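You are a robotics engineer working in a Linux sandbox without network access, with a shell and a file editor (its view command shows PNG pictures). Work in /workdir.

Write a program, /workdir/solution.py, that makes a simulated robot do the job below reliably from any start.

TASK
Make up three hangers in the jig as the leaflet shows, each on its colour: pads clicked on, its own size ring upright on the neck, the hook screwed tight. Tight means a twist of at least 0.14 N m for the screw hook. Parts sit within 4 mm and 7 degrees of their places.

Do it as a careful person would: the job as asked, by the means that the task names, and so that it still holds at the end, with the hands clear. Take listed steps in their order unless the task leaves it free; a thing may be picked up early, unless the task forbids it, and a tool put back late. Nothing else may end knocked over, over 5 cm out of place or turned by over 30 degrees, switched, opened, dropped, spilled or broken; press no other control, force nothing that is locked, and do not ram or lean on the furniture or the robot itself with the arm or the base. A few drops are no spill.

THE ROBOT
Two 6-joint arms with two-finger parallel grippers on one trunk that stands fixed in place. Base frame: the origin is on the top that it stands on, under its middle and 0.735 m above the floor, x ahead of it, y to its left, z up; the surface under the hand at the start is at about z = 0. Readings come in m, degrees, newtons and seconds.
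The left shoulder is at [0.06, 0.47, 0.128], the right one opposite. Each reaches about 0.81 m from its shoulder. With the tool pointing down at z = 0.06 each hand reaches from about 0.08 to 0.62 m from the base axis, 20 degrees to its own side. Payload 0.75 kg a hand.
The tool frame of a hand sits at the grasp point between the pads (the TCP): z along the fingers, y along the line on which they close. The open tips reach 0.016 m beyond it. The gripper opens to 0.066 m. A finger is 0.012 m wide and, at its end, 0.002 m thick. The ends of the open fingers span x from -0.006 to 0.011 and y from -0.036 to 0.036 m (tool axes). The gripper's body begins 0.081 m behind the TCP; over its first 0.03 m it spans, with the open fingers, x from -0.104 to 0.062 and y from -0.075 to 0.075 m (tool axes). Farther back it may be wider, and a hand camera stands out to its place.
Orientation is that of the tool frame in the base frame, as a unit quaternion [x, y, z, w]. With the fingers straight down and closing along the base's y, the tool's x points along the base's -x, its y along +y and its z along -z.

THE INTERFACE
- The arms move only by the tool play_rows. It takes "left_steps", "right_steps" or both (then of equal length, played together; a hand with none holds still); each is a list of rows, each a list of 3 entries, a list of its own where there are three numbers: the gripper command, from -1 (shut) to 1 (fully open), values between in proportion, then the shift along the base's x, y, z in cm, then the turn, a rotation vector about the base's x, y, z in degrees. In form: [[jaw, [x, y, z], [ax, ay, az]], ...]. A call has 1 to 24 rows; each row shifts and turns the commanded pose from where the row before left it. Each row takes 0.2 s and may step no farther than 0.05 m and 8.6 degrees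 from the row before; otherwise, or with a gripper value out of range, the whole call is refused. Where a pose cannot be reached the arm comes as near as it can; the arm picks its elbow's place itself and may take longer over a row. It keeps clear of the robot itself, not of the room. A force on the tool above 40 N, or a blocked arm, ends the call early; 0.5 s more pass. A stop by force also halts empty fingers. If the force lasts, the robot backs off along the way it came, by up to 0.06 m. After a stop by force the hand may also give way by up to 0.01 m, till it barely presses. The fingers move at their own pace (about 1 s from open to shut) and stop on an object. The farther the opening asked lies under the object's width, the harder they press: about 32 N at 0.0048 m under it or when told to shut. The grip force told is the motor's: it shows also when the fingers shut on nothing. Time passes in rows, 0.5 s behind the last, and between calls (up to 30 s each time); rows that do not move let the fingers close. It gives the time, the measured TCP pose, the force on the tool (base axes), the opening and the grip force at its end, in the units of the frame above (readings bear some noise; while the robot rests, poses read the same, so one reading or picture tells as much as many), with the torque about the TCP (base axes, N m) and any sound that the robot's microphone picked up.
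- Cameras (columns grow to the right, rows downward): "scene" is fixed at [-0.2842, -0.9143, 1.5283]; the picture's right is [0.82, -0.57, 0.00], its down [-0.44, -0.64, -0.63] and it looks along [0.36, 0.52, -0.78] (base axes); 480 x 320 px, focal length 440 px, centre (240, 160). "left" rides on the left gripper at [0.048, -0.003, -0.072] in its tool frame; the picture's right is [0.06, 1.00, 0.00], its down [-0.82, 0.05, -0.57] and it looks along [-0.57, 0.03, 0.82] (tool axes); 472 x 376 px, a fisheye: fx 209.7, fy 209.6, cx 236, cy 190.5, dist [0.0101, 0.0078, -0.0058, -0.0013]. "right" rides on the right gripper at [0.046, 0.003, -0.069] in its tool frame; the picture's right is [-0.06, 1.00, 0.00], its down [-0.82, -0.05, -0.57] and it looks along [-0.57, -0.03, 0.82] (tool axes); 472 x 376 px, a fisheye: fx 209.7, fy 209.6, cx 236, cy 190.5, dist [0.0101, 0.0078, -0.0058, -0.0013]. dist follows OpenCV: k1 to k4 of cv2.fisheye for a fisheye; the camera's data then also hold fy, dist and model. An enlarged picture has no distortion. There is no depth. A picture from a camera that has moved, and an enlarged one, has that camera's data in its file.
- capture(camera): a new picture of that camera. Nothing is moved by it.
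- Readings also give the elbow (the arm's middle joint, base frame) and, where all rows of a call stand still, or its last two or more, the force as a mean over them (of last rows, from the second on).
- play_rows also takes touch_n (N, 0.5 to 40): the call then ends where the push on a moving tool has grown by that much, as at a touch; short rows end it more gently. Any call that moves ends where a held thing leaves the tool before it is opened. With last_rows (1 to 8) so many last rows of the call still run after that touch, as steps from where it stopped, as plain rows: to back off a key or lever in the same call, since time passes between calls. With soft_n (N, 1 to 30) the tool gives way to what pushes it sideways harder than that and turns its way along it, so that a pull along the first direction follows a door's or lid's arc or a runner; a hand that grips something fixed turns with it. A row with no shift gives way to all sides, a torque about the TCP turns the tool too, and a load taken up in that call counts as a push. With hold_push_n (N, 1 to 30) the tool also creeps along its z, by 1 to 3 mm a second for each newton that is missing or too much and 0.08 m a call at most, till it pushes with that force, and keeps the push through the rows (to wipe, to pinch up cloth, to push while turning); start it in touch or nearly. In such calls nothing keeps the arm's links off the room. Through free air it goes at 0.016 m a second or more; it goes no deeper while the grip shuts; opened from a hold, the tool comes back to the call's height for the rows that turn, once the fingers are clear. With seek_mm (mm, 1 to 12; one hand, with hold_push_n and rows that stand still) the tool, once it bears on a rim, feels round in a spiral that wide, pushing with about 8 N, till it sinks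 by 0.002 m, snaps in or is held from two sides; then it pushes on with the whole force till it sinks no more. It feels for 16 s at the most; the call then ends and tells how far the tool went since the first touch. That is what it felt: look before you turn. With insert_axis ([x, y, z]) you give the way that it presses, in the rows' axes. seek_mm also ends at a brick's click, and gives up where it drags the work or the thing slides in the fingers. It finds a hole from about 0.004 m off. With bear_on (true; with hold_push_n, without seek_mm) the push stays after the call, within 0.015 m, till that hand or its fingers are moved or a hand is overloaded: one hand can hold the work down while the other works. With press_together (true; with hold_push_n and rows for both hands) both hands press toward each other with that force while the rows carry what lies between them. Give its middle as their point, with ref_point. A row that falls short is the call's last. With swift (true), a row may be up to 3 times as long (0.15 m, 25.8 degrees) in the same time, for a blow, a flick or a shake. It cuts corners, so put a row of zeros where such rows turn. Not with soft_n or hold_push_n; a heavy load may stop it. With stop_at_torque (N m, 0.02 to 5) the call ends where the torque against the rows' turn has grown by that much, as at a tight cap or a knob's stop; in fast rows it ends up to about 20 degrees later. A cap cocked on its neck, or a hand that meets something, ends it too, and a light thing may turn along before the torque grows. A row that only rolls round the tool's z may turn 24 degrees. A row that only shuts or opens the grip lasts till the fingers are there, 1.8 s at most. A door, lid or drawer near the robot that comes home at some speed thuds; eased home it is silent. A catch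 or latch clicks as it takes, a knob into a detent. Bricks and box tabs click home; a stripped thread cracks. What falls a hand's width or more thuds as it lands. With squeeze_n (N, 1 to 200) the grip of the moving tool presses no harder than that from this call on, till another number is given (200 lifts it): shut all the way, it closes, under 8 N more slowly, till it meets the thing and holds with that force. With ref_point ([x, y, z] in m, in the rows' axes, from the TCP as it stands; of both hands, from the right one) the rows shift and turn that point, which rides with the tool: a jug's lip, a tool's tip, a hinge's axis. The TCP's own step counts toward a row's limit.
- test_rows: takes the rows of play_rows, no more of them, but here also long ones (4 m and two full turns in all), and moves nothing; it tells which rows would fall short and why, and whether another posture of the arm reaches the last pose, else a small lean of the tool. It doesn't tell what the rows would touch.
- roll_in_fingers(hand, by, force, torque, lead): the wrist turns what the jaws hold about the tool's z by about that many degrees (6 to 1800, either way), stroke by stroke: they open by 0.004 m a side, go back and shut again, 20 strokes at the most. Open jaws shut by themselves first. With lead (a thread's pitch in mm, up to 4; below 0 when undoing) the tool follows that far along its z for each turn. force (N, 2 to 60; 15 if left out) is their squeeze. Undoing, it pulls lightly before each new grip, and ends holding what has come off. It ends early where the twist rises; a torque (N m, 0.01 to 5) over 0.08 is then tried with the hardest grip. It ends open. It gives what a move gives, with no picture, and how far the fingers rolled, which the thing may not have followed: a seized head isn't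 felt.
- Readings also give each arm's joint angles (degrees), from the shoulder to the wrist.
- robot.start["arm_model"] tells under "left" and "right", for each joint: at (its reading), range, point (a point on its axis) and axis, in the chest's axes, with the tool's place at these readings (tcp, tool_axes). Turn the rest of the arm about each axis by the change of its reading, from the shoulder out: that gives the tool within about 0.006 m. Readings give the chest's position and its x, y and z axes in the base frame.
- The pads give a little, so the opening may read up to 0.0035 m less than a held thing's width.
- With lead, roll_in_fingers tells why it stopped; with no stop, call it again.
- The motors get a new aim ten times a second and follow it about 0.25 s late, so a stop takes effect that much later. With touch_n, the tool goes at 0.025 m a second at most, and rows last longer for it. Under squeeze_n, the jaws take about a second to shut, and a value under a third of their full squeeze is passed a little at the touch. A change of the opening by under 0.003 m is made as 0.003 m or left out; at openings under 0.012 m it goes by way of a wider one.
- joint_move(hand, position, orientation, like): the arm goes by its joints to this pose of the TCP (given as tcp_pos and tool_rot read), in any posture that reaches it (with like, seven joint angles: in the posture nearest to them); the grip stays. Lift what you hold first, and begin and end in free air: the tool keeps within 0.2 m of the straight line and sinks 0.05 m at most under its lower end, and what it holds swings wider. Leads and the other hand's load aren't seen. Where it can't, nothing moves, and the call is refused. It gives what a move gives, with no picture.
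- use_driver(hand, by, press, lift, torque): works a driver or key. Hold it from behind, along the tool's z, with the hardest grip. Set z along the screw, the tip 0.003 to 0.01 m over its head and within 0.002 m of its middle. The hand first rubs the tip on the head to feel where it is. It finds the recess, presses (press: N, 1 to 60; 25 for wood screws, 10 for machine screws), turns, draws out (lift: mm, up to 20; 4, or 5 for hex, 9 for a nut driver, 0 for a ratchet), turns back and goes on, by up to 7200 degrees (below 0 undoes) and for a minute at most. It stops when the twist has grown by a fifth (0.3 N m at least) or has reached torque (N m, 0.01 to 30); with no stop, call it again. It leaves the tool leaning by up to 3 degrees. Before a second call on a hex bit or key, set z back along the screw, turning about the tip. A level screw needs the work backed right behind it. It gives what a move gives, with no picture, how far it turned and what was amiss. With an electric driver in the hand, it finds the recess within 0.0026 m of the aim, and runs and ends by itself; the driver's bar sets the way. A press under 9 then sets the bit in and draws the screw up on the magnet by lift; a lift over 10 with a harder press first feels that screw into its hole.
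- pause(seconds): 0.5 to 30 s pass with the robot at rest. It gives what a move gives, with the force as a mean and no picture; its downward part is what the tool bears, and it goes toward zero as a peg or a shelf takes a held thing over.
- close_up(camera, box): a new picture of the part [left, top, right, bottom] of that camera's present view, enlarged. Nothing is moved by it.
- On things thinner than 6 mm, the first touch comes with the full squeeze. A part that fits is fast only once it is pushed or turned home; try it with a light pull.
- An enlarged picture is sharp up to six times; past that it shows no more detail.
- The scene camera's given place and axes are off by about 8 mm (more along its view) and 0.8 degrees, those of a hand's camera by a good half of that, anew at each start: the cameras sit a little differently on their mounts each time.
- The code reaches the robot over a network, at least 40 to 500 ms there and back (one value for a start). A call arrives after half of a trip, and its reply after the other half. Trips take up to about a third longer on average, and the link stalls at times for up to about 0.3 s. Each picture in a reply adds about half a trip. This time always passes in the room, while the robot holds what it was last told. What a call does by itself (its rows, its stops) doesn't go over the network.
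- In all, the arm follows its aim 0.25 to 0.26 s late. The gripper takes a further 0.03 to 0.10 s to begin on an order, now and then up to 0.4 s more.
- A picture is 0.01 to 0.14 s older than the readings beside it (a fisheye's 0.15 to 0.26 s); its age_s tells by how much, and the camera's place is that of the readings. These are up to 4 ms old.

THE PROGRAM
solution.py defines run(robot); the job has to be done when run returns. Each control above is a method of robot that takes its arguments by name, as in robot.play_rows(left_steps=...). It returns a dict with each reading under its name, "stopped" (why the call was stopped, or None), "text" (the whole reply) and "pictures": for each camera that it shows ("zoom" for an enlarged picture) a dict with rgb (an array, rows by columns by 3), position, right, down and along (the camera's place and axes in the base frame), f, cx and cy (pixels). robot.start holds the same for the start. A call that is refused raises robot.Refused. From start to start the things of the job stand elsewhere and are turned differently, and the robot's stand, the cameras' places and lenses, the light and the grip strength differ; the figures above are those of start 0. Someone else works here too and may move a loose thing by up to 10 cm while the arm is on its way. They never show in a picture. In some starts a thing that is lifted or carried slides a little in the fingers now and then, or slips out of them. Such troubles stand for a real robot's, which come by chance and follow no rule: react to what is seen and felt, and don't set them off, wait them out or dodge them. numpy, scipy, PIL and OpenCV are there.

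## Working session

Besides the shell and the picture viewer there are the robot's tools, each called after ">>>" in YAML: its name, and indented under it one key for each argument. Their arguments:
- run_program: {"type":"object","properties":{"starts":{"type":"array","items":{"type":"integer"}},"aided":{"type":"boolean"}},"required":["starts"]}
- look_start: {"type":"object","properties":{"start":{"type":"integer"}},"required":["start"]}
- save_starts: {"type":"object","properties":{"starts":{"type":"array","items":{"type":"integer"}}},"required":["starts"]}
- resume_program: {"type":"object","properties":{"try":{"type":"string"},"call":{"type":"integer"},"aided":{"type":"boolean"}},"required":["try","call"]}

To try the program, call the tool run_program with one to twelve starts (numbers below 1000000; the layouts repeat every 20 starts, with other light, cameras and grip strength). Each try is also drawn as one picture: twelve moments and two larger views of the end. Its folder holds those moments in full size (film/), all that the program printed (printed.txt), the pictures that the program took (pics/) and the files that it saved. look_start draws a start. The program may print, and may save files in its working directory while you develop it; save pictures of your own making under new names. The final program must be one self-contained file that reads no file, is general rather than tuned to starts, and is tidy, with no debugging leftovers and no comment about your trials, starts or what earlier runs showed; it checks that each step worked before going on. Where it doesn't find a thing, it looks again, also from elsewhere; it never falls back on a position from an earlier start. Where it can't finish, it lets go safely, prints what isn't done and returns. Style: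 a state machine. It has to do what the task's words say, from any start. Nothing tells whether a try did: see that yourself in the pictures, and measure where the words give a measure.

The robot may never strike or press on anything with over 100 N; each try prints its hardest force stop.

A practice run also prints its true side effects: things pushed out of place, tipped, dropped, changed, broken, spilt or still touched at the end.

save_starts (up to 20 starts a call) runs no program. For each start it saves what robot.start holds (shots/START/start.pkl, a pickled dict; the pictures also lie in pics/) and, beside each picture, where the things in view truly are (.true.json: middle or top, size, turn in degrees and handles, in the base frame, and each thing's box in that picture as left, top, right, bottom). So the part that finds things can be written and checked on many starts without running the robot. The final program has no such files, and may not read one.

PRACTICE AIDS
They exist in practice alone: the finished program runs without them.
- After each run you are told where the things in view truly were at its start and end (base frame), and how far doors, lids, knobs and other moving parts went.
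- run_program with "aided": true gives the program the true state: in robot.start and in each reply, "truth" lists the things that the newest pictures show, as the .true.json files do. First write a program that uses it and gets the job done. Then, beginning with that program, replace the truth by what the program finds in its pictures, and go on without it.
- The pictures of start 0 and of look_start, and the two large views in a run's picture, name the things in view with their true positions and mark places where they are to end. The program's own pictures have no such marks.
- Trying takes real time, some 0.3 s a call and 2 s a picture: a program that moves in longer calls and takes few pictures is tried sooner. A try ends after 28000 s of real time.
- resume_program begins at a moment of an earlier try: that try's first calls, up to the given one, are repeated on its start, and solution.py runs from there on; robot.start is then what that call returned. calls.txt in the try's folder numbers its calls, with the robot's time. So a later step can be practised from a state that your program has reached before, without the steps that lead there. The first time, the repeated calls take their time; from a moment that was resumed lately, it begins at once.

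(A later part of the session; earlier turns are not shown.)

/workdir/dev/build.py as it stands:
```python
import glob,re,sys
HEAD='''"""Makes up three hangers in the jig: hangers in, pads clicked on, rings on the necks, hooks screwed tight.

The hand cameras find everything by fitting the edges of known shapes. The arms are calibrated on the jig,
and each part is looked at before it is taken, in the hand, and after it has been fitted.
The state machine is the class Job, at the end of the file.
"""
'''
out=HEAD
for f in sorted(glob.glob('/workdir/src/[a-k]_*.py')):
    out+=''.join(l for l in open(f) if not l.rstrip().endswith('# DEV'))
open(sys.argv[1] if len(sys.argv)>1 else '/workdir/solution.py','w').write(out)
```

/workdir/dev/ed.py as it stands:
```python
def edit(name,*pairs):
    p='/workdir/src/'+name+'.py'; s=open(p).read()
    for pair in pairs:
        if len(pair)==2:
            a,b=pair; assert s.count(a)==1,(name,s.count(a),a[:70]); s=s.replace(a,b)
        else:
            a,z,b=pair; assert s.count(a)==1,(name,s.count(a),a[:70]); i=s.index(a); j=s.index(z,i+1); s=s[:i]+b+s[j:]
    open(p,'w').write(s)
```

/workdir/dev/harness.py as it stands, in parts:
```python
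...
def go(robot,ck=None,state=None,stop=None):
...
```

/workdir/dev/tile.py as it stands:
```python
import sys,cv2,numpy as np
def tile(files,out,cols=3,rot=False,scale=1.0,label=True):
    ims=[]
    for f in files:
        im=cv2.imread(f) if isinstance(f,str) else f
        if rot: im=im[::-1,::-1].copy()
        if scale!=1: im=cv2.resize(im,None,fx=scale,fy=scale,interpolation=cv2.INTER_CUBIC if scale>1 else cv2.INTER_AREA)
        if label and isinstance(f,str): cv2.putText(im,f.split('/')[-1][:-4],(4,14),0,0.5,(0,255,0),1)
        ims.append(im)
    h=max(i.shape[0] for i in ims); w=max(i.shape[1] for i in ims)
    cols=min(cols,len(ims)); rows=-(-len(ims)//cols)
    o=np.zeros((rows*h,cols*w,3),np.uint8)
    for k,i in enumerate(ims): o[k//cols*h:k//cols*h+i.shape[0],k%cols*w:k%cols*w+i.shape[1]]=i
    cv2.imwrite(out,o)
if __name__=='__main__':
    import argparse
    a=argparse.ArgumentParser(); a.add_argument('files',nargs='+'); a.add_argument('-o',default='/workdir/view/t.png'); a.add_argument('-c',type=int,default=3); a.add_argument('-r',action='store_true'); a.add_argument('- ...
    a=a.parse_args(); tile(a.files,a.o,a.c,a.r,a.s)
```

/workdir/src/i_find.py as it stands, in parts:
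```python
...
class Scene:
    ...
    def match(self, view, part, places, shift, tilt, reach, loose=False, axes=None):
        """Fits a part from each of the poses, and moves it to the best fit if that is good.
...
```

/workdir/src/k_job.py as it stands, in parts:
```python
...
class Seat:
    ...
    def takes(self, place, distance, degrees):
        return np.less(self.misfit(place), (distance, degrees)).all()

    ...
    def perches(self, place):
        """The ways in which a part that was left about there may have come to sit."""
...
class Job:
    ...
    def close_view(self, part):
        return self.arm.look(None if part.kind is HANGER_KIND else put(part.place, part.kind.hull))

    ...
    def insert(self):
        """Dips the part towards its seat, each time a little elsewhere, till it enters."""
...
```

```bash
cd /workdir; cat src/i_find.py src/h_kinds.py
```

```text
from h_kinds import *  # DEV


# ---------------------------------------------------------------------------------------------
# Hints of parts in a picture
# ---------------------------------------------------------------------------------------------

CELL = 1.25 * MM
WHY = [[(6, 9), (7.6, 4.2), (9.3, 9)], [(7.6, 4.2), (7.6, 0.4)]]
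LETTERING = {
    YELLOW: [[(0.9, 6.5), (0.9, 7.8), (2.4, 8.7), (4, 7.8), (4, 6), (1, 2.5), (0.9, 0.8), (4.3, 0.8)], *WHY],
    RED: [[(3.5, 0.4), (3.5, 9), (2.9, 9), (0.6, 2.5), (4.5, 2.5)], *WHY],
    BLUE: [[(4, 7.2), (4, 8), (2.5, 8.7), (0.9, 7.8), (0.9, 1.6), (2.5, 0.7), (4.1, 1.6), (4.1, 4.3), (2.8, 5),
            (0.9, 4.3)], *WHY]}


class Overhead:
    """What a view shows of the table round a spot, redrawn as seen from straight above."""

    SIZE = 360

    def __init__(self, view, spot, height):
        steps = (np.arange(self.SIZE) - self.SIZE / 2) * CELL
        self.points = np.stack(np.broadcast_arrays(spot[0] + steps, spot[1] + steps[:, None], height), -1)
        pixels = view.pixels(self.points)
        self.rgb = view.colours(pixels)
        self.clear = view.shows(pixels) & (np.linalg.norm((self.points - spot)[..., :2], axis=-1) < 0.2)

    def leave_out(self, hidden):
        """Blanks what a test of points finds hidden."""
        coarse = self.points[1::3, 1::3]
        blank = hidden(coarse.reshape(-1, 3)).reshape(coarse.shape[:2])
        self.clear &= ~blank.repeat(3, 0).repeat(3, 1)

    def matches(self, field, patterns, least, allowed=True):
        """Where a field of complex values agrees with one of the patterns: the spot and the pattern."""
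        spectrum = np.fft.fft2((field * self.clear).astype(np.complex64))
        scores = []
        for points, values in patterns:
            kernel = np.zeros(field.shape, np.complex64)
            np.add.at(kernel, tuple(np.rint(points / CELL).astype(int).T[::-1]), values / len(values))
            scores.append(np.fft.ifft2(spectrum * np.fft.fft2(kernel).conj()).real)
        best = np.max(scores, 0)
        peaks = np.argwhere((best == cv2.dilate(best, np.ones((21, 21)))) & (best > least) & self.clear & allowed)
        peaks = sorted(map(tuple, peaks), key=lambda peak: -best[peak])[:8]
        return [(self.points[peak], int(np.argmax([score[peak] for score in scores]))) for peak in peaks]

    def pads(self):
        """Pale patches of a pad's outline: their spots, each with the ways the pad may be turned."""
        yaws = range(0, 180, 15)
        patterns = [trace(pad_plan()[[*range(40), 0]], spin(Z * yaw)) for yaw in yaws]
        slopes = gradient(tint(self.rgb, PALE))
        red, _, blue = np.moveaxis(cv2.blur(self.rgb, (13, 13)), -1, 0)
        cream = (red > 0.95 * blue) & (red < 1.6 * blue) & (blue > 1.12 * np.median(blue[self.clear]))
        return [(spot, [turn(Z * yaws[n]) @ rest[:3, :3] for rest in PAD_KIND.rests])
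                for spot, n in self.matches(blurred(-slopes / (np.abs(slopes) + 0.02), 1), patterns, 0.33, cream)]

    def hooks(self):
        """Thin lines of a hook's form: their spots, each with the way the hook is turned."""
        turns = [turn(Z * yaw) @ rest[:3, :3] for rest in HOOK_KIND.rests for yaw in range(0, 360, 8)]
        patterns = []
        for rotation in turns:
            place = pose(rotation=rotation) @ pose(-HOOK_KIND.middle)
            lines = trace(np.vstack([-Z * STUB, wire_path()]), place), trace([(-10, 0, 1.5), (10, 0, 1.5)], place)
            points, rights = map(np.concatenate, zip(*lines))
            patterns.append((points, rights ** 2))
        shade = (100 * np.log((self.rgb[..., 2] + 22) / 22)).astype(np.uint8)
        slopes = gradient((shade - cv2.medianBlur(shade, 11).astype(np.float32)) / 100) ** 2
        field = blurred(slopes, 1.2) / (blurred(np.abs(slopes), 1.2).real + 0.003)
        return [(spot, [turns[n]]) for spot, n in self.matches(field, patterns, 0.44)]


def blurred(field, sigma):
    real, imaginary = (cv2.GaussianBlur(np.float32(part), (0, 0), sigma) for part in (field.real, field.imag))
    return real + 1j * imaginary


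def gradient(image):
    image = cv2.GaussianBlur(image, (0, 0), 0.6)
    return (cv2.Sobel(image, cv2.CV_32F, 1, 0) + 1j * cv2.Sobel(image, cv2.CV_32F, 0, 1)) / 4


def trace(corners, place):
    """Points along a line on a shape as seen from above, and the direction to the right of each."""
    flat = put(place, np.asarray(corners) * MM)[:, :2]
    points, rights = [], []
    for a, b in zip(flat, flat[1:]):
        count = math.ceil(norm(b - a) / CELL)
        points += list(np.linspace(a, b, count, endpoint=False))
        rights += [-1j * complex(*unit(b - a))] * count
    return np.array(points), np.array(rights)


def hanger_places(view, blob, ground):
    """The poses of a hanger whose ends are those of a patch of its colour."""
    flat = view.on_level(blob, np.median(ground.level(view.on_level(blob, 0.04))) + 14 * MM)
    along = flat @ np.linalg.svd(flat - flat.mean(0), full_matrices=False)[2][0]
    if not 0.2 < np.ptp(along) < 0.33:
        return []
    first, last = flat[along < along.min() + 8 * MM].mean(0), flat[along > along.max() - 8 * MM].mean(0)
    way = unit(last - first)
    middles = [(first + last) / 2] + [first + 0.136 * way, last - 0.136 * way] * int(np.ptp(along) < 0.265)
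    upright, flat = (rest[:3, :3] for rest in HANGER_KIND.rests)
    return [pose(middle, turn(Z * heading(way)) @ rotation) @ pose(-Z * 14 * MM)
            for middle in middles for rotation in (upright, flat, turn(Z * 180) @ flat)]


def hook_score(fit, scale):
    """How well the worst stretches of a hook show: by their rims, and as grey bands that stand out.

    The rim of polished wire mirrors what lies behind it, so that its edges alone tell too little.
    """
    outline = fit.outlines[0]
    height = outline.local[:, 2] / MM
    radius = np.where(height < 0, 3, WIRE)[:, None]
    steps = (np.linspace(-1, 1, 23) * (radius + 2.3) - radius) * MM * scale
    line = outline.pixels[:, None] + steps[..., None] * outline.across[:, None]
    rgb = np.mean([outline.view.colours(line + t * MM * scale * outline.along[:, None]) for t in (-0.3, 0, 0.3)], 0)
    shade = np.log(rgb.sum(2) + 30)
    sides, inner = np.stack([shade[:, :4], shade[:, -4:]], 1), shade[:, 7:-7]
    contrast = np.maximum(inner.max(1) - sides.mean(2).max(1), sides.mean(2).min(1) - inner.min(1))
    gleam = rgb[np.arange(len(rgb)), 7 + inner.argmax(1)]
    band = (contrast > 0.06 + np.ptp(sides, axis=2).min(1)) & (np.ptp(gleam, axis=1) < 0.15 * (gleam.sum(1) + 30))

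    def shares(found, stretches):
        chosen = [(height > low) & (height < high) for low, high in stretches]
        return sorted(found[rows].mean() for rows in chosen if rows.sum() > 6) or [0.0]

    return (0.65 * shares(fit.misses < max(0.9 * MM * scale, 1.5), ((-13, 32), (32, 80)))[0]
            + 0.35 * np.mean(shares(band, ((-11, -1), (6, 21), (23, 35), (35, 80)))[:2]))


def lettering_sense(view, ring):
    """1 where a view shows the ring's lettering upright, -1 where upside down, 0 where it cannot tell."""
    step = 0.25
    label = np.zeros((44, 48), np.float32)
    for stroke in LETTERING[ring.colour]:
        cv2.polylines(label, [np.int32((np.multiply(stroke, (1, -1)) + (0.9, 10.1)) / step)], False, 1, 6)
    label = cv2.GaussianBlur(label, (0, 0), 1.2)
    around = np.arange(0, 7.5, step / RING_RADIUS)
    outward = np.column_stack([np.cos(around), np.sin(around), 0 * around])
    heights = np.arange(RING_TOP - 0.8, 0.7, -step)
    wall = put(ring.place, (outward * RING_RADIUS + heights[:, None, None] * Z) * MM)
    pixels = view.pixels(wall)
    seen = (unit(view.frame[:3, 3] - wall) * (outward @ ring.place[:3, :3].T)).sum(-1) > 0.2
    seen &= view.shows(pixels) & ~view.screened(wall.reshape(-1, 3)).reshape(seen.shape)
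    whole = cv2.matchTemplate(np.float32(seen), np.ones_like(label), cv2.TM_CCORR) > 0.92 * label.size
    ink = np.float32(-tint(view.colours(pixels), ring.colour))
    up, down = ((cv2.matchTemplate(ink, np.ascontiguousarray(form), cv2.TM_CCOEFF_NORMED) * whole).max()
                for form in (label, label[::-1, ::-1]))
    return int(np.sign(up - down)) if max(up, down) > 0.6 and abs(up - down) > 0.12 else 0


# ---------------------------------------------------------------------------------------------
# What stands where
# ---------------------------------------------------------------------------------------------

class Scene:
    def __init__(self, arms):
        left, right = (arm.kinematics.shoulder[:3, 3] for arm in arms)
        base = pose((left + right) / 2 * (X + Y), turn(Z * (heading(left - right) - 90)))
        bench = Room([(BENCH, np.eye(4))])
        self.supports = bench, bench.trimmed()
        self.ground = Room([(SURROUNDINGS, np.eye(4)), (STAND, base @ pose(-X * SHOULDERS["left"]))], bench)
        self.parts = []

    def items(self, *without):
        return [(part.shape, part.place) for part in self.parts if part not in without]

    def room(self, *without):
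        return Room(self.items(*without), self.ground)

    def lacks(self, kind, colour):
        known = sum(part.kind is kind and part.colour == colour for part in self.parts)
        return known < kind.count / len(kind.shapes)

    def missing(self):
        return [(kind, colour) for kind in KINDS for colour in kind.shapes if self.lacks(kind, colour)]

    def hidden(self, view, points):
        """Which points lie behind or within things that are known."""
        hidden = view.screened(points)
        for shape, place in [(SURROUNDINGS, np.eye(4)), *self.items()]:
            back = inv(place)
            hidden |= shape.blocks(put(back, points), put(back, view.frame[:3, 3]), 2 * MM)
        return hidden

    def match(self, view, part, places, shift, tilt, reach, loose=False, axes=None):
        """Fits a part from each of the poses, and moves it to the best fit if that is good.

        shift (m) and tilt (degrees) are the doubt of the poses, in the given axes or the world's;
        reach (m) is the width of the search.
        A loose part is expected to be at rest on what stands below. A pad has the same outline
        either way up, so of its poses the one that accounts for more edges is preferred.
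        """
        kind = part.kind
        scale = view.focal[0] / norm(put(places[0], kind.middle) - view.frame[:3, 3])
        reaches = [max(reach * scale / 2 ** n, 3) for n in range(5) if n < 3 or reach * scale / 2 ** n > 2]
        spread = np.concatenate([np.broadcast_to(shift, 3), np.broadcast_to(tilt, 3)])
        near = [(other.shape, other.place) for other in self.parts
                if other is not part and norm(other.centre - places[0][:3, 3]) < 0.2]

        def fitted(place, reaches, pitch=5, spread=spread):
            pivot = pose(put(place, kind.middle), axes)
            fit = Fit([view], [(part.shape, inv(pivot) @ place)], pivot, spread, reaches, near, pitch=pitch)
            fit.place = tidy(fit.motion @ place)
            fit.score = fit.share if fit.count < 25 or kind is not HOOK_KIND else hook_score(fit, scale)
            fit.good = fit.score > kind.least_share and fit.count > 24
            fit.rank = fit.score + 0.3 * math.log(fit.count + 1) * (loose and kind is PAD_KIND and fit.good)
            return fit

        if len(places) > 3:
            rough = sorted((fitted(place, reaches[:3], 12) for place in places), key=lambda fit: -fit.rank)
            places, reaches = [fit.place for fit in rough[:3]], reaches[1:]
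        fit = max((fitted(place, reaches) for place in places), key=lambda fit: fit.rank)
        if loose and kind is not HANGER_KIND:
            places = [self.resting(view, kind, fit.place[:3, :3], put(fit.place, kind.middle), support)
                      for support in self.supports]
            level = np.array([2 * MM, 2 * MM, 0.15 * MM, 0.4, 0.4, 6])
            rested = max((fitted(place, reaches[-3:], spread=level) for place in places), key=lambda fit: fit.score)
            fit = rested if rested.score > fit.score - 0.08 else fit
        fit.view, fit.scale = view, scale
        if fit.good:
            part.place, part.seen_from = fit.place, view.frame[:3, 3]
        return fit

    def confirm(self, view, part):
        """Finds a loose part again, whose distance the last view may have misjudged. Tells whether it is there."""
        kind, places, sight = part.kind, [part.place], unit(part.centre - part.seen_from)
        if kind is PAD_KIND and abs(part.place[2, 2]) > 0.8:
            places.append(part.place @ about(kind.middle, turn(X * 180)))
        fit = self.match(view, part, places, 3 * MM, 6, 5 * MM, True)
        if fit.score < kind.least_share + 0.15:
            places = [pose(sight * depth * MM) @ places[0] for depth in (-15, -10, -5, 5, 10, 15)]
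            deeper = self.match(view, part, places, 3 * MM, 6, 5 * MM, True)
            fit = deeper if deeper.score > max(fit.score + 0.08, kind.least_share + 0.08) else fit
        part.place = fit.place if fit.good else part.place
        return fit.good

    def resting(self, view, kind, rotation, spot, room):
        """The pose at rest of a part whose middle a view shows in line with a spot."""
        pixel = view.pixels(spot)
        place = kind.laid(rotation, spot * (X + Y) + Z * room.level(spot))
        for _ in range(2):
            centre = view.on_level(pixel, put(place, kind.middle)[2])
            place = kind.settled(pose(centre, rotation) @ pose(-kind.middle), room)
        return place

    def stands_out(self, fit):
        """Whether a fit holds on the edges that no known thing accounts for."""
        known = [Outline(fit.view, *item, pitch=2).pixels for item in [(BENCH, np.eye(4)), *self.items()]]
        new = cKDTree(np.vstack(known)).query(fit.outlines[0].pixels)[0] > 2.5 * MM * fit.scale
        return (fit.misses[new] < 1.5).sum() > 0.4 * (new.sum() + 1)

    def examine(self, arm, kind, colour, places, view=None):
        """Looks closely at what may be a part. If it is one, and a new one, takes it in and returns it."""
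        part = Part(kind, colour, places[0])
        if not self.lacks(kind, colour) or self.hidden(view or arm.view, put(places[0], kind.points)).mean() > 0.35:
            return None
        view = view or arm.look(np.vstack([put(place, kind.hull) for place in places]))
        fit = self.match(view, part, places, 5 * MM, 8, 14 * MM if kind is HANGER_KIND else 6 * MM, True)
        if (not fit.good or self.hidden(view, put(part.place, kind.points)).mean() > 0.5
                or kind is PAD_KIND and not self.stands_out(fit)):
            return None
        self.parts.append(part)
        self.read_top(view, part)
        return part

    def read_top(self, view, part):
        if not part.top_known:
            sense = lettering_sense(view, part)
            part.top_known = sense != 0
            if sense < 0:
                part.place = part.place @ about(part.kind.middle, turn(X * 180))

    def paint_of(self, view, colour, bridge):
        """The patches of a colour that nothing known accounts for, joined over gaps of so many pixels."""
        mask = painted(cv2.GaussianBlur(view.rgb.astype(np.float32), (0, 0), 0.8), colour)
        pixels = np.argwhere(mask)[:, ::-1]
        on_plate = np.abs(view.on_level(pixels, PLATE_TOP * MM) / MM - X * PATCHES[colour] * PITCH)
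        known = self.hidden(view, view.on_level(pixels, 0)) | (on_plate[:, :2] < (23, 48)).all(1)
        mask[tuple(pixels[known | ~view.shows(pixels)].T[::-1])] = False
        joined = blobs(cv2.dilate(np.uint8(mask), np.ones((bridge, bridge))), 1)
        patches = [blob[mask[blob[:, 1], blob[:, 0]]] for blob in joined]
        return sorted((patch for patch in patches if len(patch) > 40), key=len, reverse=True)

    def search(self, arm, spot, heights):
        """Looks, from where the arm is, for the missing parts round a spot, at about these heights."""
        whole = arm.overview(self.items())
        for colour in PATCHES:
            for bridge in (5, 31):
                for blob in self.paint_of(whole, colour, bridge)[:2] * self.lacks(HANGER_KIND, colour):
                    places = hanger_places(whole, blob, self.supports[0])
                    if places:
                        self.examine(arm, HANGER_KIND, colour, places, whole)
        room = Room(self.items(), self.supports[0])
        turns = [np.eye(3)] + [turn(Z * yaw) @ turn(X * 90) for yaw in range(0, 180, 30)]
        for colour in PATCHES:
            for blob in self.paint_of(whole, colour, 3) * self.lacks(RING_KIND, colour):
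                flat = whole.on_level(blob, 15 * MM)
                middle = (flat.min(0) + flat.max(0)) / 2
                if 18 * MM < np.ptp(flat, axis=0).max() < 45 * MM and norm(middle - spot) < 0.24:
                    places = [self.resting(whole, RING_KIND, rotation, middle, room) for rotation in turns]
                    tilted = [about(put(places[0], RING_KIND.middle), turn(turn(Z * yaw) @ X * 33)) @ places[0]
                              for yaw in range(0, 360, 60)]
                    self.examine(arm, RING_KIND, colour, places + tilted)
        if self.lacks(PAD_KIND, ANY) or self.lacks(HOOK_KIND, ANY):
            for view, height in itertools.product((arm.look(spot[None], 260), whole), heights):
                overhead = Overhead(view, spot, height)
                for kind, hints in ((PAD_KIND, overhead.pads), (HOOK_KIND, overhead.hooks)):
                    if self.lacks(kind, ANY):
                        overhead.leave_out(lambda points: self.hidden(view, points))
                        for middle, turns in hints():
                            self.examine(arm, kind, ANY, [self.resting(view, kind, r, middle, room) for r in turns])
            self.search_sockets(arm, whole, spot)

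    def search_sockets(self, arm, view, spot):
        """A hook that stands in a socket hides the socket's wooden top."""
        for x, y in SOCKETS:
            top = np.array([x, y, SOCKET_TOP]) * MM
            rim = top + circle(6.5, 0, 12) * MM
            pixels = view.pixels(rim)
            if norm(top - spot) < 0.2 and view.shows(pixels).all() and not self.hidden(view, rim).any():
                red, _, blue = view.colours(pixels[None])[0].T
                if np.median(red / (blue + 1)) < 1.7:
                    self.examine(arm, HOOK_KIND, ANY, [pose(top, turn(Z * yaw)) for yaw in range(0, 360, 20)])
from g_setup import *  # DEV


# ---------------------------------------------------------------------------------------------
# Kinds of parts: how they can lie, and how they can be held
# ---------------------------------------------------------------------------------------------

TIP = np.array([3.5, 0, 16]) * MM
TIPPINGS = [np.array([turn((a * step, b * step, 0)) for a in range(-2, 3) for b in range(-2, 3)])
            for step in (3, 3, 3, 3, 3, 3, 1, 0.5)]


def pinches(point, closing, leans, width, cost=0.0, depth=0.0, along=-Z):
    """Grips that close along a line through a point, the fingers leaning about that line.

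    The fingertips go past the point by depth. Each grip is (tool pose, width, cost).
    """
    grips = []
    for side, lean in itertools.product((1, -1), leans):
        fingers = turn(closing * lean) @ along
        rotation = np.column_stack([np.cross(side * closing, fingers), side * closing, fingers])
        grips.append((pose(np.multiply(point, MM) - rotation @ (TIP - Z * depth * MM), rotation), width * MM, cost))
    return grips


class Kind:
    """What parts of one sort have in common.

    rests lists how such a part can lie on a level top, as rotation vectors; the first two are steady.
    twins are the turns about its own z that leave it as good as it was; alike tells what they make of each grip.
    least_share is how much of its outline a picture has to show where it is thought to be.
    slack is by how many degrees it may seem askew on its seat; the tilt of a ring shows poorly.
    """

    def __init__(self, name, shapes, count, least_share, weight_at, rests, twins, grips):
        self.name, self.shapes, self.count, self.least_share = name, shapes, count, least_share
        self.slack = 15 if name == "ring" else 6.5
        self.middle = Z * weight_at * MM
        self.twins = np.array([spin(Z * yaw) for yaw in twins])
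        self.grips, self.widths, self.costs = map(np.array, zip(*grips))
        flat = self.grips.reshape(-1, 16)
        self.alike = np.array([cKDTree(flat).query((twin @ self.grips).reshape(-1, 16))[1] for twin in self.twins])
        shape = next(iter(shapes.values()))
        self.hull = Lump(np.vstack([lump.points for lump in shape.lumps])).points
        points = np.vstack([self.hull, shape.samples[:, :3]])
        self.points = points[np.unique(np.floor(points / (3 * MM)), axis=0, return_index=True)[1]]
        self.rests = [self.laid(turn(vector), np.zeros(3)) for vector in rests]

    def laid(self, rotation, spot):
        """The pose, so turned, that has its middle over a spot and its lowest point at that height."""
        return pose(spot - rotation @ self.middle * (X + Y) - Z * (self.hull @ rotation[2]).min(), rotation)

    def settled(self, place, room):
        """The pose into which the part tips from this one, on what stands below."""
        centre, rotation = put(place, self.middle), place[:3, :3]
        for tilts in TIPPINGS:
            spokes = (self.points - self.middle) @ np.swapaxes(tilts @ rotation, 1, 2)
            heights = (room.level(spokes + centre) - spokes[..., 2]).max(1)
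            best = np.argmin(heights - 10 * MM * tilts[:, 2, 2])
            rotation = tilts[best] @ rotation
        return pose((*centre[:2], heights[best]), rotation) @ pose(-self.middle)


HANGER_KIND = Kind(
    "hanger", HANGERS, 3, 0.55, 33, [(0, 0, 0), (84, 0, 0)], (0, 180),
    [*pinches((27, 0, 51), Y, range(-20, 41, 10), 11.7), *pinches((-27, 0, 51), Y, range(-40, 21, 10), 11.7),
     *pinches((60, 0, 27), Y, range(-40, 41, 10), 11.7, 5), *pinches((-60, 0, 27), Y, range(-40, 41, 10), 11.7, 5),
     *pinches((0, 0, 81), X, (*range(-75, -29, 15), *range(30, 76, 15)), 14.9, 4, depth=3)])
PAD_KIND = Kind(
    "pad", {ANY: PAD}, 6, 0.56, 10, [(0, 0, 0), (180, 0, 0), (90, 0, 0), (0, 90, 0)], (0, 180),
    [*pinches((0, 0, 4.5), Y, range(-50, 51, 10), 33.6), *pinches((0, 0, 8), Y, range(-50, 51, 10), 33.6, 1),
     *pinches((0, 0, 7), Y, (*range(-180, -59, 15), *range(60, 180, 15)), 33.6, 2, depth=2),
     *pinches((0, 0, 10), X, range(-180, 180, 15), 45, 3, depth=3),
     *(grip for skew in (-12, 12) for grip in pinches((0, 0, 7), turn(X * skew) @ Y, range(-180, 180, 15), 34, 6, 1,
                                                      turn(X * skew) @ -Z))])
RING_KIND = Kind(
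    "ring", RINGS, 3, 0.55, RING_TOP / 2, [(0, 0, 0), (90, 0, 0)], range(0, 360, 15),
    [grip for yaw in range(0, 180, 15) for grip in
     pinches((0, 0, RING_TOP / 2), turn(Z * yaw) @ Y, range(-180, 180, 15), 27, depth=2.5)])
HOOK_KIND = Kind(
    "hook", {ANY: HOOK}, 3, 0.39, 24, [(99, 0, 0), (-99, 0, 0)], (0, 180),
    [*(grip for yaw, (depth, cost) in itertools.product(range(-30, 31, 10), ((5, 0), (3, 2))) for grip in pinches(
        (0, 0, 1.5), turn(Z * yaw) @ X, (*range(-135, -44, 10), *range(45, 136, 10)), 20, cost + abs(yaw) / 20, depth)),
     *pinches((0, 0, 15), X, (*range(-115, -44, 10), *range(45, 116, 10)), 2 * WIRE, 4, depth=3),
     *(grip for radial in hinge(1, -np.arange(-10, 191, 20)) @ X for grip in pinches(
         LOOP_RADIUS * radial + LOOP_AT * Z, radial, (*range(-130, -49, 10), *range(50, 131, 10)), 2 * WIRE, 5,
         depth=1.2, along=-np.cross(radial, Y)))])
KINDS = (HANGER_KIND, PAD_KIND, RING_KIND, HOOK_KIND)


class Part:
    def __init__(self, kind, colour, place):
        self.kind, self.colour, self.place = kind, colour, place
        self.shape = kind.shapes[colour]
        self.seen_from = lifted(place, 0.3)[:3, 3]
        self.top_known = kind is not RING_KIND
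        self.chances_to_shift = 0 if kind is HANGER_KIND else 2

    @property
    def centre(self):
        return put(self.place, self.kind.middle)
```

```bash
cd /workdir; cat dev/harness.py; grep -n -B8 -A3 "is off by" runs/054_start83/trace.txt | cut -c1-200 | head -90
```

```text
"""Runs the job with a trace, overlays and checkpoints."""
import sys,pickle,os,time,functools,copyreg; sys.path[:0]=['/workdir/dev']
import shutil,glob
if os.path.basename(os.getcwd())[:3].isdigit() and not os.path.exists('src'): shutil.copytree('/workdir/src','src',ignore=shutil.ignore_patterns('__pycache__'))
sys.path.insert(0,'/workdir/src')
import k_job,i_find,f_arm,j_plan,h_kinds
from k_job import *
from lib import Log
from vis import draw
np.set_printoptions(suppress=True,linewidth=200,precision=1)
SHAPES=[BENCH,SURROUNDINGS,STAND,*FINGERS.values(),*HANGERS.values(),*RINGS.values(),PAD,HOOK,*KINDS]
class P(pickle.Pickler):
    def persistent_id(s,o):
        if isinstance(o,(Shape,Kind)):
            for n,x in enumerate(SHAPES):
                if x is o: return n
        if isinstance(o,Log): return -1
class U(pickle.Unpickler):
    def persistent_load(s,n): return SHAPES[n] if n>=0 else None
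Room.__getstate__=lambda s:dict(heights=s.heights.astype(np.float32),widened={})
import gzip
def dump(job,name):
    with gzip.open(name,'wb',1) as f: P(f).dump(job)
def undump(name): return U(gzip.open(name)).load()
TR=[None]; JOB=[None]; N=[0]
def tr(*a):
    if TR[0]: print(*a,file=TR[0],flush=True)
def fmt(T): return '%s %s'%(np.round(T[:3,3]*1e3,1),np.round(turn_of(T)).astype(int))
def snap(view,items,name,text):
    N[0]+=1; os.makedirs('v',exist_ok=True)
    cv2.imwrite(f'v/{N[0]:03d}_{name}.jpg',draw(view,items,1,200/np.percentile(view.rgb,98),pitch=7,text=text)); return N[0]
_match=Scene.match
def match(s,view,part,places,*a,**k):
    if TR[0]: os.makedirs('m',exist_ok=True); dump((view,part,list(places),a,[p for p in s.parts if p is not part],sys._getframe(1).f_code.co_name),f'm/{N[0]+1:03d}.gz')
    f=_match(s,view,part,places,*a,**k)
    n=snap(view,[(part.shape,f.place)],part.kind.name,'%.2f'%f.score)
    d=gap(places[3 if len(places)==7 else 0],f.place)
    tr('    v%d %s %s %.2f/%d at %s tilt %.0f moved %.1f/%.0f'%(n,part.kind.name,'ok' if f.good else 'NO',f.score,f.count,np.round(put(f.place,part.kind.middle)*1e3,1),angle(f.place[:3,2],Z),d[0]*1e3,d[1])); return f
Scene.match=match
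_ls=i_find.lettering_sense
def ls(view,ring):
    r=_ls(view,ring); tr('      letters',r); return r
i_find.lettering_sense=ls
LAST=[None]
_ph=Job.place_hanger
def ph(s,holder,place):
    b=sys._getframe(1).f_locals.get('best')
    if b: LAST[0]=b
    return _ph(s,holder,place)
Job.place_hanger=ph
_sl=Arm.slide
def sl(s,goal,*a,**k):
    before=s.tool; r=_sl(s,goal,*a,**k); fr=sys._getframe(1)
    if TR[0]: print(s.link.robot.n,s.side,fr.f_code.co_name,fr.f_lineno-fr.f_code.co_firstlineno,*np.round(np.concatenate([goal[:3,3]-before[:3,3],s.tool[:3,3]-goal[:3,3],goal[:3,3]-s.kinematics.shoulder[:3,3]])*1e3,2),*np.round(s.joints-s.kinematics.joints(goal),3),*np.round(s.kinematics.joints(goal),2),*np.round(s.kinematics.joints(goal)-s.kinematics.joints(before),2),file=open('slides.txt','a'))
    return r
Arm.slide=sl
_fh=Job.follow_hanger
def fh(s,holder,views,*a):
    if TR[0]: os.makedirs('m',exist_ok=True); dump((views,holder.part,holder.place,[p for p in s.scene.parts if p is not holder.part]),f'm/f{N[0]+1:03d}.gz')
    r=_fh(s,holder,views,*a); n=snap(views[-1],[(holder.part.shape,holder.part.place)],'follow','')
    tr('    v%d follow %.2f'%(n,r),np.round(holder.part.place[:3,3]*1e3,1),'lean %.1f'%angle(holder.part.place[:3,2],Z)); return r
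Job.follow_hanger=fh
_tb=Arm.take_bearings
def tb(s,view,*a,**k):
    before=s.tool; r=_tb(s,view,*a,**k)
    if JOB[0] and JOB[0].scene and (not r or gap(before,s.tool)[0]>.0006): tr('    bearings',r,'%.1f'%(gap(before,s.tool)[0]*1e3))
    return r
Arm.take_bearings=tb
_call=Link.call
def call(s,control,**kw):
    r=_call(s,control,**kw)
    if 'time' in r:
        ex=[x[:120] for x in r['text'].splitlines() if x.startswith(('heard','stopped')) or 'out of reach' in x]
        if ex: tr('    !',s.robot.n,*ex)
    return r
Link.call=call
_fg=Job.height_over_seat
def fg(s):
    import linecache; fr=sys._getframe(1)
    if fr.f_code.co_name=='has_sunk_to':
        tr('    peck',np.round((put(s.arm.tool,s.held[:3,3])-s.seat.place[:3,3])*1e3,1),s.arm.reading('ft_force'),s.arm.width)
    return _fg(s)
Job.height_over_seat=fg
_tw=Arm.twist
def tw(s,*a):
    q=s.joints[5]; r=_tw(s,*a); tr('    twist %.0f>%.0f'%(q,s.joints[5]),r,s.width); return r
Arm.twist=tw
_sh=Arm.shift
def sh(s,*a,**k):
    r=_sh(s,*a,**k); tr('    shift',np.round(put(s.tool,TIP)*1e3,1),s.reading('ft_force')); return r
Arm.shift=sh
STATES='calibrate survey make_room read_ring choose approach grasp carry put_down insert check press screw review hold_aside resume straighten recover unload inspect finish'.split()
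STOP=[lambda job,name:False]
def wrapped(name):
    f=getattr(Job,name)
    @functools.wraps(f)
    def g(s):
        rb=s.link.robot
        if name not in('calibrate','grasp','carry','approach'): dump(s,f'ck/{rb.n:04d}_{name}.gz')
        if STOP[0](s,name): tr('STOP',rb.n); return None
        tr('%d t%.0f %s'%(rb.n,s.link.readings['time'],name)); t=time.process_time()
        try: r=f(s)
        except Trouble as e: tr('  TROUBLE',e); raise
        if name in('choose','make_room') and r.__name__ in('approach','read_ring'):
            m=s.move; tr('  >',s.seat.name if name=='choose' else 'aside '+m.part.kind.name,m.arm.side,'cost %.1f'%m.cost,'final' if m.final else 'rest %s'%fmt(m.goal),'from',np.round(m.part.centre*1e3),'lean %.0f'%angle((m.part.place@m.grip)[:3,2],-Z),'cpu %.0f'%(time.process_time()-t))
        return r
    setattr(Job,name,g)
for n in STATES: wrapped(n)
def modern(job):
    for a in job.arms: a.__dict__.setdefault('mishaps',np.zeros((0,6))); a.__dict__.setdefault('target',a.joints)
    if job.scene:
        b=Room([(BENCH,np.eye(4))]); job.scene.supports=b,b.trimmed()
        for p in job.scene.parts: p.__dict__.setdefault('seen_from',p.centre+Z*.3)
def go(robot,ck=None,state=None,stop=None):
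    os.makedirs('ck',exist_ok=True); TR[0]=open('trace.txt','w')
    if stop: STOP[0]=stop
    rb=Log(robot)
    if ck:
        run,n=ck; f=sorted(glob.glob(f'/workdir/runs/{run}/ck/{n:04d}_{state or "*"}.gz'),key=os.path.getmtime)[0]
        job=undump(f); job.link.robot=rb; rb.n=n; state=os.path.basename(f)[5:-3]
        for k,v in dict(holders=[x for x in job.seats if x.holder is x],paused=None,inspected=False).items(): job.__dict__.setdefault(k,v)
        for x in job.seats: x.__dict__.setdefault('doubted',False)
        modern(job)
        if job.move: job.move.__dict__.setdefault('frees',None)
    else: job=Job(rb); state='calibrate'
    JOB[0]=job; sys.stdout=TR[0]; job.run(getattr(job,state)); dump(job,'ck/end.gz')
    tr('END t%.0f'%job.link.readings['time'],'calls',rb.n,'cpu %.0f'%time.process_time(),'troubles',job.troubles)
def spy(robot,test):
    """After each play_rows, traces the truth of the things that pass a test."""
    inner=Link.call
    def call(s,control,**kw):
        r=inner(s,control,**kw)
        if control=='play_rows':
            t=robot.capture(camera='scene').get('truth',[]); t=t['things'] if isinstance(t,dict) else t
            a=JOB[0].arm
            tr('      spy',s.robot.n,np.round(a.tool[:3,3]*1e3,1),'q6 %.0f'%a.joints[5],a.reading('ft_force'),a.reading('wrist_torque'),'w%.1f'%(a.width*1e3),' | '.join('%s %s y%s t%s'%(x['name'],np.round(np.array(x['centre'])*1e3,1),x.get('yaw'),x.get('tilt')) for x in t if test(x)))
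        return r
    Link.call=call
412-    twist -17>152 True 0.0045
413-869 t1424 choose
414-869 t1424 review
415-    v165 follow 0.87 [ 0.2  1.  31. ] lean 0.1
416-874 t1430 choose
417-874 t1430 check
418-    v166 follow 0.88 [ 0.1  0.9 31. ] lean 0.1
419-    v167 hook ok 0.46/270 at [ -4.3   1.1 146.5] tilt 1 moved 5.9/7
420:  TROUBLE the hook of the red hanger is off by 5.9 mm and 1 degrees
421:check: the hook of the red hanger is off by 5.9 mm and 1 degrees
422-876 t1430 recover
423-877 t1434 choose
424-877 t1434 review
425-    v168 follow 0.86 [ 0.3  1.1 31. ] lean 0.1
426-882 t1439 choose
427-882 t1439 check
428-    v169 follow 0.85 [ 0.2  1.1 31. ] lean 0.1
429-    v170 hook ok 0.44/304 at [ -3.8   1.3 146.3] tilt 1 moved 0.4/3
430:  TROUBLE the hook of the red hanger is off by 5.5 mm and 1 degrees
431:check: the hook of the red hanger is off by 5.5 mm and 1 degrees
432-884 t1439 recover
433-885 t1443 choose
434-885 t1443 review
435-    v171 follow 0.85 [-0.   1.1 31. ] lean 0.1
436-890 t1449 choose
437-890 t1449 check
438-    v172 follow 0.84 [-0.   1.1 31. ] lean 0.1
439-    v173 hook ok 0.45/308 at [ -4.2   1.4 146.2] tilt 1 moved 0.2/1
440:  TROUBLE the hook of the red hanger is off by 5.6 mm and 1 degrees
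441:check: the hook of the red hanger is off by 5.6 mm and 1 degrees
442-892 t1449 recover
443-893 t1452 choose
444-893 t1452 review
```

```bash
cd /workdir; sed -n 395,470p runs/054_start83/trace.txt | cut -c1-200; cat dev/vs.sh; dev/vs.sh 054_start83 4 1 167 170 173 176
```

```text
    v162 follow 0.84 [ 0.1  0.2 31. ] lean 0.0
    v163 hook ok 0.51/273 at [ -0.4   0.1 148.7] tilt 0 moved 0.7/0
776 t1188 screw
    v164 follow 0.80 [ 0.8  0.3 31. ] lean 0.1
    twist -39>149 False 0.0048
    twist -36>152 False 0.0054
    twist -33>154 False 0.0052
    twist -31>156 False 0.0048
    twist -29>159 False 0.0052
    twist -27>160 False 0.0047
    twist -25>163 False 0.0047
    twist -22>165 False 0.0048
    twist -20>167 False 0.005
    twist -19>169 False 0.0041
    twist -16>169 False 0.0045
    ! 861 stopped in row 21 (right hand): the torque grew by the amount asked; the commanded pose is now the measured one
    ! 866 stopped in row 1 (right hand): the held thing left the tool; the commanded pose is now the measured one
    twist -17>152 True 0.0045
869 t1424 choose
869 t1424 review
    v165 follow 0.87 [ 0.2  1.  31. ] lean 0.1
874 t1430 choose
874 t1430 check
    v166 follow 0.88 [ 0.1  0.9 31. ] lean 0.1
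    v167 hook ok 0.46/270 at [ -4.3   1.1 146.5] tilt 1 moved 5.9/7
  TROUBLE the hook of the red hanger is off by 5.9 mm and 1 degrees
check: the hook of the red hanger is off by 5.9 mm and 1 degrees
876 t1430 recover
877 t1434 choose
877 t1434 review
    v168 follow 0.86 [ 0.3  1.1 31. ] lean 0.1
882 t1439 choose
882 t1439 check
    v169 follow 0.85 [ 0.2  1.1 31. ] lean 0.1
    v170 hook ok 0.44/304 at [ -3.8   1.3 146.3] tilt 1 moved 0.4/3
  TROUBLE the hook of the red hanger is off by 5.5 mm and 1 degrees
check: the hook of the red hanger is off by 5.5 mm and 1 degrees
884 t1439 recover
885 t1443 choose
885 t1443 review
    v171 follow 0.85 [-0.   1.1 31. ] lean 0.1
890 t1449 choose
890 t1449 check
    v172 follow 0.84 [-0.   1.1 31. ] lean 0.1
    v173 hook ok 0.45/308 at [ -4.2   1.4 146.2] tilt 1 moved 0.2/1
  TROUBLE the hook of the red hanger is off by 5.6 mm and 1 degrees
check: the hook of the red hanger is off by 5.6 mm and 1 degrees
892 t1449 recover
893 t1452 choose
893 t1452 review
    v174 follow 0.83 [-0.2  1.2 31. ] lean 0.0
898 t1458 choose
898 t1458 check
    v175 follow 0.83 [-0.2  1.1 31. ] lean 0.0
    v176 hook ok 0.48/281 at [ -2.9   1.1 144.6] tilt 1 moved 2.5/1
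900 t1458 choose
  > hook of the yellow hanger right cost 13.9 rest [  28.1 -229.5   23.9] [ -32  120 -102] from [-133.  -97.   18.] lean 4 cpu 2
900 t1458 approach
    v177 hook ok 0.60/177 at [-134.   -96.3   18.1] tilt 97 moved 1.0/0
905 t1468 grasp
    v178 hook ok 0.76/127 at [-135.1  -98.4   55.4] tilt 97 moved 2.1/2
911 t1477 carry
914 t1483 put_down
    v179 hook ok 0.98/123 at [  40.4 -249.4   50.2] tilt 100 moved 0.4/1
919 t1490 choose
  > hook of the yellow hanger right cost 4.5 final from [  40. -250.   20.] lean 54 cpu 0
919 t1490 approach
    v180 hook ok 0.60/306 at [  40.2 -250.1   18.2] tilt 96 moved 2.9/3
924 t1495 grasp
    v181 hook ok 0.58/252 at [  41.2 -249.6   51.7] tilt 96 moved 0.5/1
    v182 hook ok 0.62/253 at [  41.3 -249.6   51.7] tilt 96 moved 0.5/1
930 t1503 carry
933 t1510 insert
    v183 hook ok 0.49/252 at [-81.6   1.7 176.5] tilt 1 moved 0.3/0
    v184 hook ok 0.48/253 at [-81.6   1.7 176.5] tilt 1 moved 0.3/0
    v185 follow 0.77 [-79.9   0.2  31. ] lean 0.2
#!/bin/bash
# vs.sh RUN_START cols scale n n n...
d=$(ls -d /workdir/runs/$1); c=$2; s=$3; shift 3; f=""
for n in "$@"; do f="$f $(ls $d/v/$(printf %03d $n)_*)"; done
python3 /workdir/dev/tile.py $f -c $c -s $s
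```

View /workdir/view/t.png

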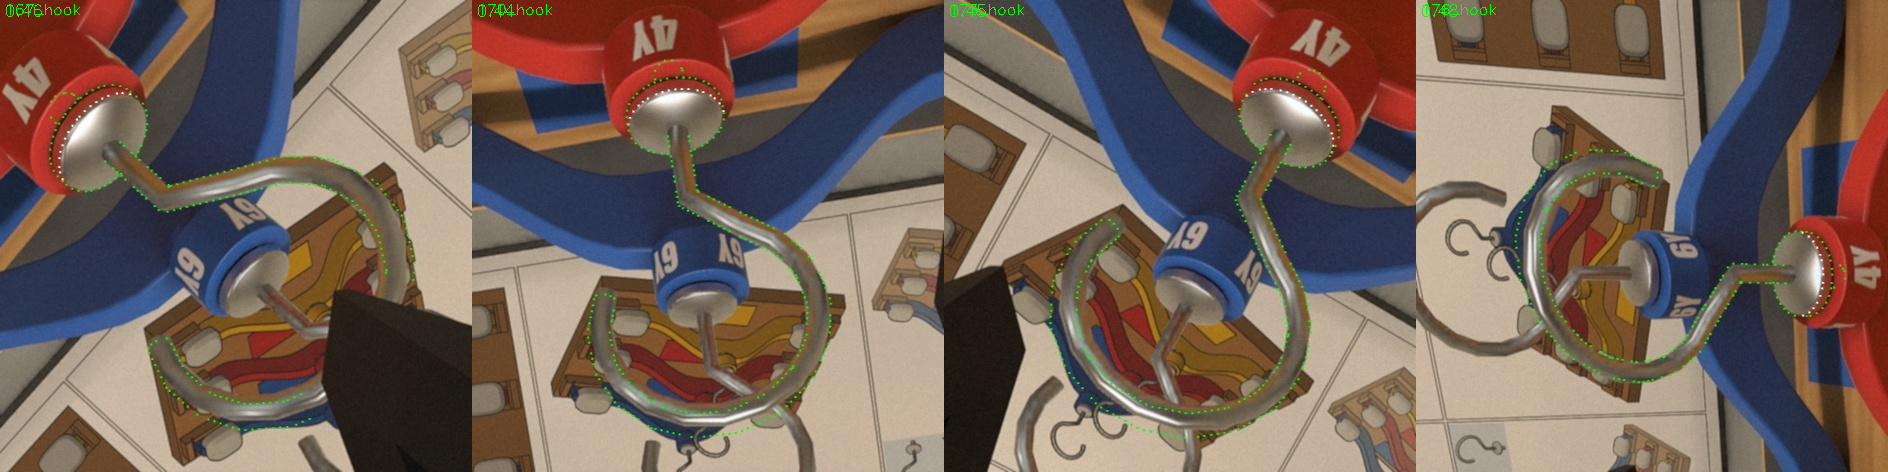

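```bash
cd /workdir/dev; cat > /tmp/e.py <<'E'
from ed import edit
edit('k_job',
('''        """Finds the part on its seat, from where the arm is or else from other places."""
        seat, part = self.seat, self.seat.part
        for side in (None, 180, 120, 240, 0):
''','''        """Finds the part on its seat, from where the arm is or else from other places.

        One view tells distance poorly, so a fast part that seems to be off is looked at from other sides too.
        """
        seat, part = self.seat, self.seat.part
        expected, found = inv(seat.place) @ part.place, False
        for side in (None, 120, 240, 180, 0) if seat.fast else (None, 180, 120, 240, 0):
'''),
('''            view = self.close_view(part)
            if self.scene.match(view, part, seat.perches(part.place), 2 * MM, (2, 2, 8), 5 * MM).good:
                return True
        return False
''','''            view = self.close_view(part)
            if self.scene.match(view, part, seat.perches(seat.place @ expected), 2 * MM, (2, 2, 8), 5 * MM).good:
                found = True
                if not seat.fast or seat.takes(part.place, 3.5 * MM, part.kind.slack):
                    break
        return found
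'''))
E
python3 - < /tmp/e.py; grep -n "def sight_part" -A24 ../src/k_job.py; ls /workdir/runs/054_start83/ck | grep -E "^08[67]"
```

```text
481:    def sight_part(self):
482-        """Finds the part on its seat, from where the arm is or else from other places.
483-
484-        One view tells distance poorly, so a fast part that seems to be off is looked at from other sides too.
485-        """
486-        seat, part = self.seat, self.seat.part
487-        expected, found = inv(seat.place) @ part.place, False
488-        for side in (None, 120, 240, 180, 0) if seat.fast else (None, 180, 120, 240, 0):
489-            if side is not None and not self.watch(part.centre, 0.22, 48 if part.kind is HOOK_KIND else 24, side):
490-                continue
491-            seen = self.follow_hanger(seat.holder, [self.overview()])
492-            if part.kind is HANGER_KIND:
493-                seat.doubted |= seen < 0.7
494-                return True
495-            view = self.close_view(part)
496-            if self.scene.match(view, part, seat.perches(seat.place @ expected), 2 * MM, (2, 2, 8), 5 * MM).good:
497-                found = True
498-                if not seat.fast or seat.takes(part.place, 3.5 * MM, part.kind.slack):
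499-                    break
500-        return found
501-
502-    def check(self):
503-        """Sees how the part sits, and what is left to do about it."""
504-        seat, part = self.seat, self.seat.part
505-        seen = self.sight_part() and seat.misfit(part.place)[0] < (16 if part.kind is HOOK_KIND else 10) * MM
0869_choose.gz
0869_review.gz
0874_check.gz
0874_choose.gz
0876_recover.gz
0877_choose.gz
0877_review.gz
```

```bash
cd /workdir/dev; cat > /tmp/e.py <<'E'
from ed import edit
edit('k_job',
('''(None, 120, 240, 180, 0) if seat.fast else (None, 180, 120, 240, 0):''','''(None, 180, 120, 240, 0):'''))
E
python3 - < /tmp/e.py; cat > /workdir/solution.py <<'E'
import sys; sys.path.insert(0,'/workdir/dev')
from harness import *
def run(robot): go(robot,ck=('054_start83',874),state='check',stop=lambda job,name:name=='approach')
E
```

```text
(no output)
```

>>> resume_program:
  try: "054_start83"
  call: 874

```text
start 83: the program ran to its end; ended at 1438 s after 8 calls; force stops 0; side effects: none; picture: runs/055_start83/film.png
truly, at the start (base frame, m): yellow hanger middle [0.37, 0.267, 0.055], turned 0.0 degrees; yellow size ring middle [0.353, -0.244, 0.019], turned 82.0 degrees; red hanger middle [0.355, 0.404, 0.051], turned -166.0 degrees; red size ring middle [0.187, -0.002, 0.013], turned -81.0 degrees; blue hanger middle [0.37, 0.205, 0.055], turned 0.0 degrees; blue size ring middle [0.446, -0.209, 0.019], turned -54.0 degrees; screw hook middle [0.233, -0.113, 0.018], turned -25.0 degrees; shoulder pad middle [0.206, -0.217, 0.022], turned 70.0 degrees; shoulder pad middle [0.545, -0.427, 0.017], turned -85.0 degrees; screw hook middle [0.456, -0.33, 0.018], turned -65.0 degrees; shoulder pad middle [0.251,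 -0.352, 0.022], turned -60.0 degrees; shoulder pad middle [0.396, -0.308, 0.022], turned 21.0 degrees; screw hook middle [0.516, -0.356, 0.018], turned 20.0 degrees; shoulder pad middle [0.252, -0.427, 0.022], turned -145.0 degrees; shoulder pad middle [0.391, -0.397, 0.022], turned 70.0 degrees; hanger jig middle [0.37, -0.01, 0.027], turned -90.0 degrees
truly, at the end (base frame, m): yellow hanger middle [0.291, -0.009, 0.075], turned -90.0 degrees; yellow size ring middle [0.291, -0.009, 0.111], turned -165.0 degrees; red hanger middle [0.371, -0.009, 0.075], turned -90.0 degrees; red size ring middle [0.37, -0.009, 0.111], turned 142.0 degrees; blue hanger middle [0.451, -0.009, 0.075], turned -90.0 degrees; blue size ring middle [0.45, -0.008, 0.111], turned -90.0 degrees; screw hook middle [0.234, -0.113, 0.018], turned -25.0 degrees; shoulder pad middle [0.371, 0.105, 0.059], turned -90.0 degrees; shoulder pad middle [0.291, -0.123, 0.059], turned 89.0 degrees; screw hook middle [0.371, -0.009, 0.15], turned 90.0 degrees; shoulder pad middle [0.371, -0.123, 0.059], turned -90.0 degrees; shoulder pad middle [0.291, 0.105, 0.059], turned 90.0 degrees; screw hook middle [0.451, -0.009, 0.15], turned 89.0 degrees; shoulder pad middle [0.45, -0.123, 0.059], turned 90.0 degrees; shoulder pad middle [0.451, 0.105, 0.059], turned 90.0 degrees; hanger jig middle [0.371, -0.01, 0.027], turned -90.0 degrees
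```

```bash
cd /workdir; cat runs/055_start83/trace.txt | cut -c1-160; python3 dev/build.py; python3 - <<'E'
import ast,re,collections
src=open('/workdir/solution.py').read()
print(len(src.splitlines()),'lines; longest',max(map(len,src.splitlines())))
for n,l in enumerate(src.splitlines(),1):
    if len(l)>120: print(n,len(l))
t=ast.parse(src)
names=collections.Counter(re.findall(r'[A-Za-z_]\w*',src))
for node in ast.walk(t):
    if isinstance(node,(ast.FunctionDef,ast.ClassDef)) and names[node.name]<2 and not node.name.startswith('__'): print('unused',node.name)
    if isinstance(node,ast.Name) and isinstance(node.ctx,ast.Store) and names[node.id]<2: print('unused var',node.id,node.lineno)
    if isinstance(node,ast.Attribute) and isinstance(node.ctx,ast.Store) and names[node.attr]<2: print('unused attr',node.attr,node.lineno)
    if isinstance(node,ast.arg) and names[node.arg]<2: print('unused arg',node.arg,node.lineno)
    if isinstance(node,(ast.Import,ast.ImportFrom)):
        for a in node.names:
            if names[a.asname or a.name]<2: print('unused import',a.name)
E
grep -n -i -E "open\(|pickle|debug|trial|TODO|DEV|imwrite|print\(" solution.py; python3 -m pyflakes solution.py 2>&1 | head
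```

```text
874 t1430 check
    v1 follow 0.87 [ 0.2  0.9 31. ] lean 0.1
    v2 hook ok 0.52/269 at [ -4.2   1.1 146.5] tilt 1 moved 5.8/7
    v3 follow 0.93 [ 0.3  0.9 31. ] lean 0.1
    v4 hook ok 0.54/315 at [ -0.3   1.4 143.4] tilt 0 moved 1.0/6
882 t1437 choose
  > hook of the yellow hanger right cost 13.8 rest [  60.5 -261.9   23.9] [ 57 -99 -85] from [-133.  -97.   18.] lean 4 cpu 2
STOP 882
Not done: hook of the yellow hanger
END t1437 calls 882 cpu 6 troubles 0
2535 lines; longest 120
unused swing
unused attr error 409
1940:                print(f"{state.__name__}: {trouble}")
1949:        print("Not done: " + ", ".join(undone) if undone else "All three hangers are made up.")
python3.13: No module named pyflakes
```

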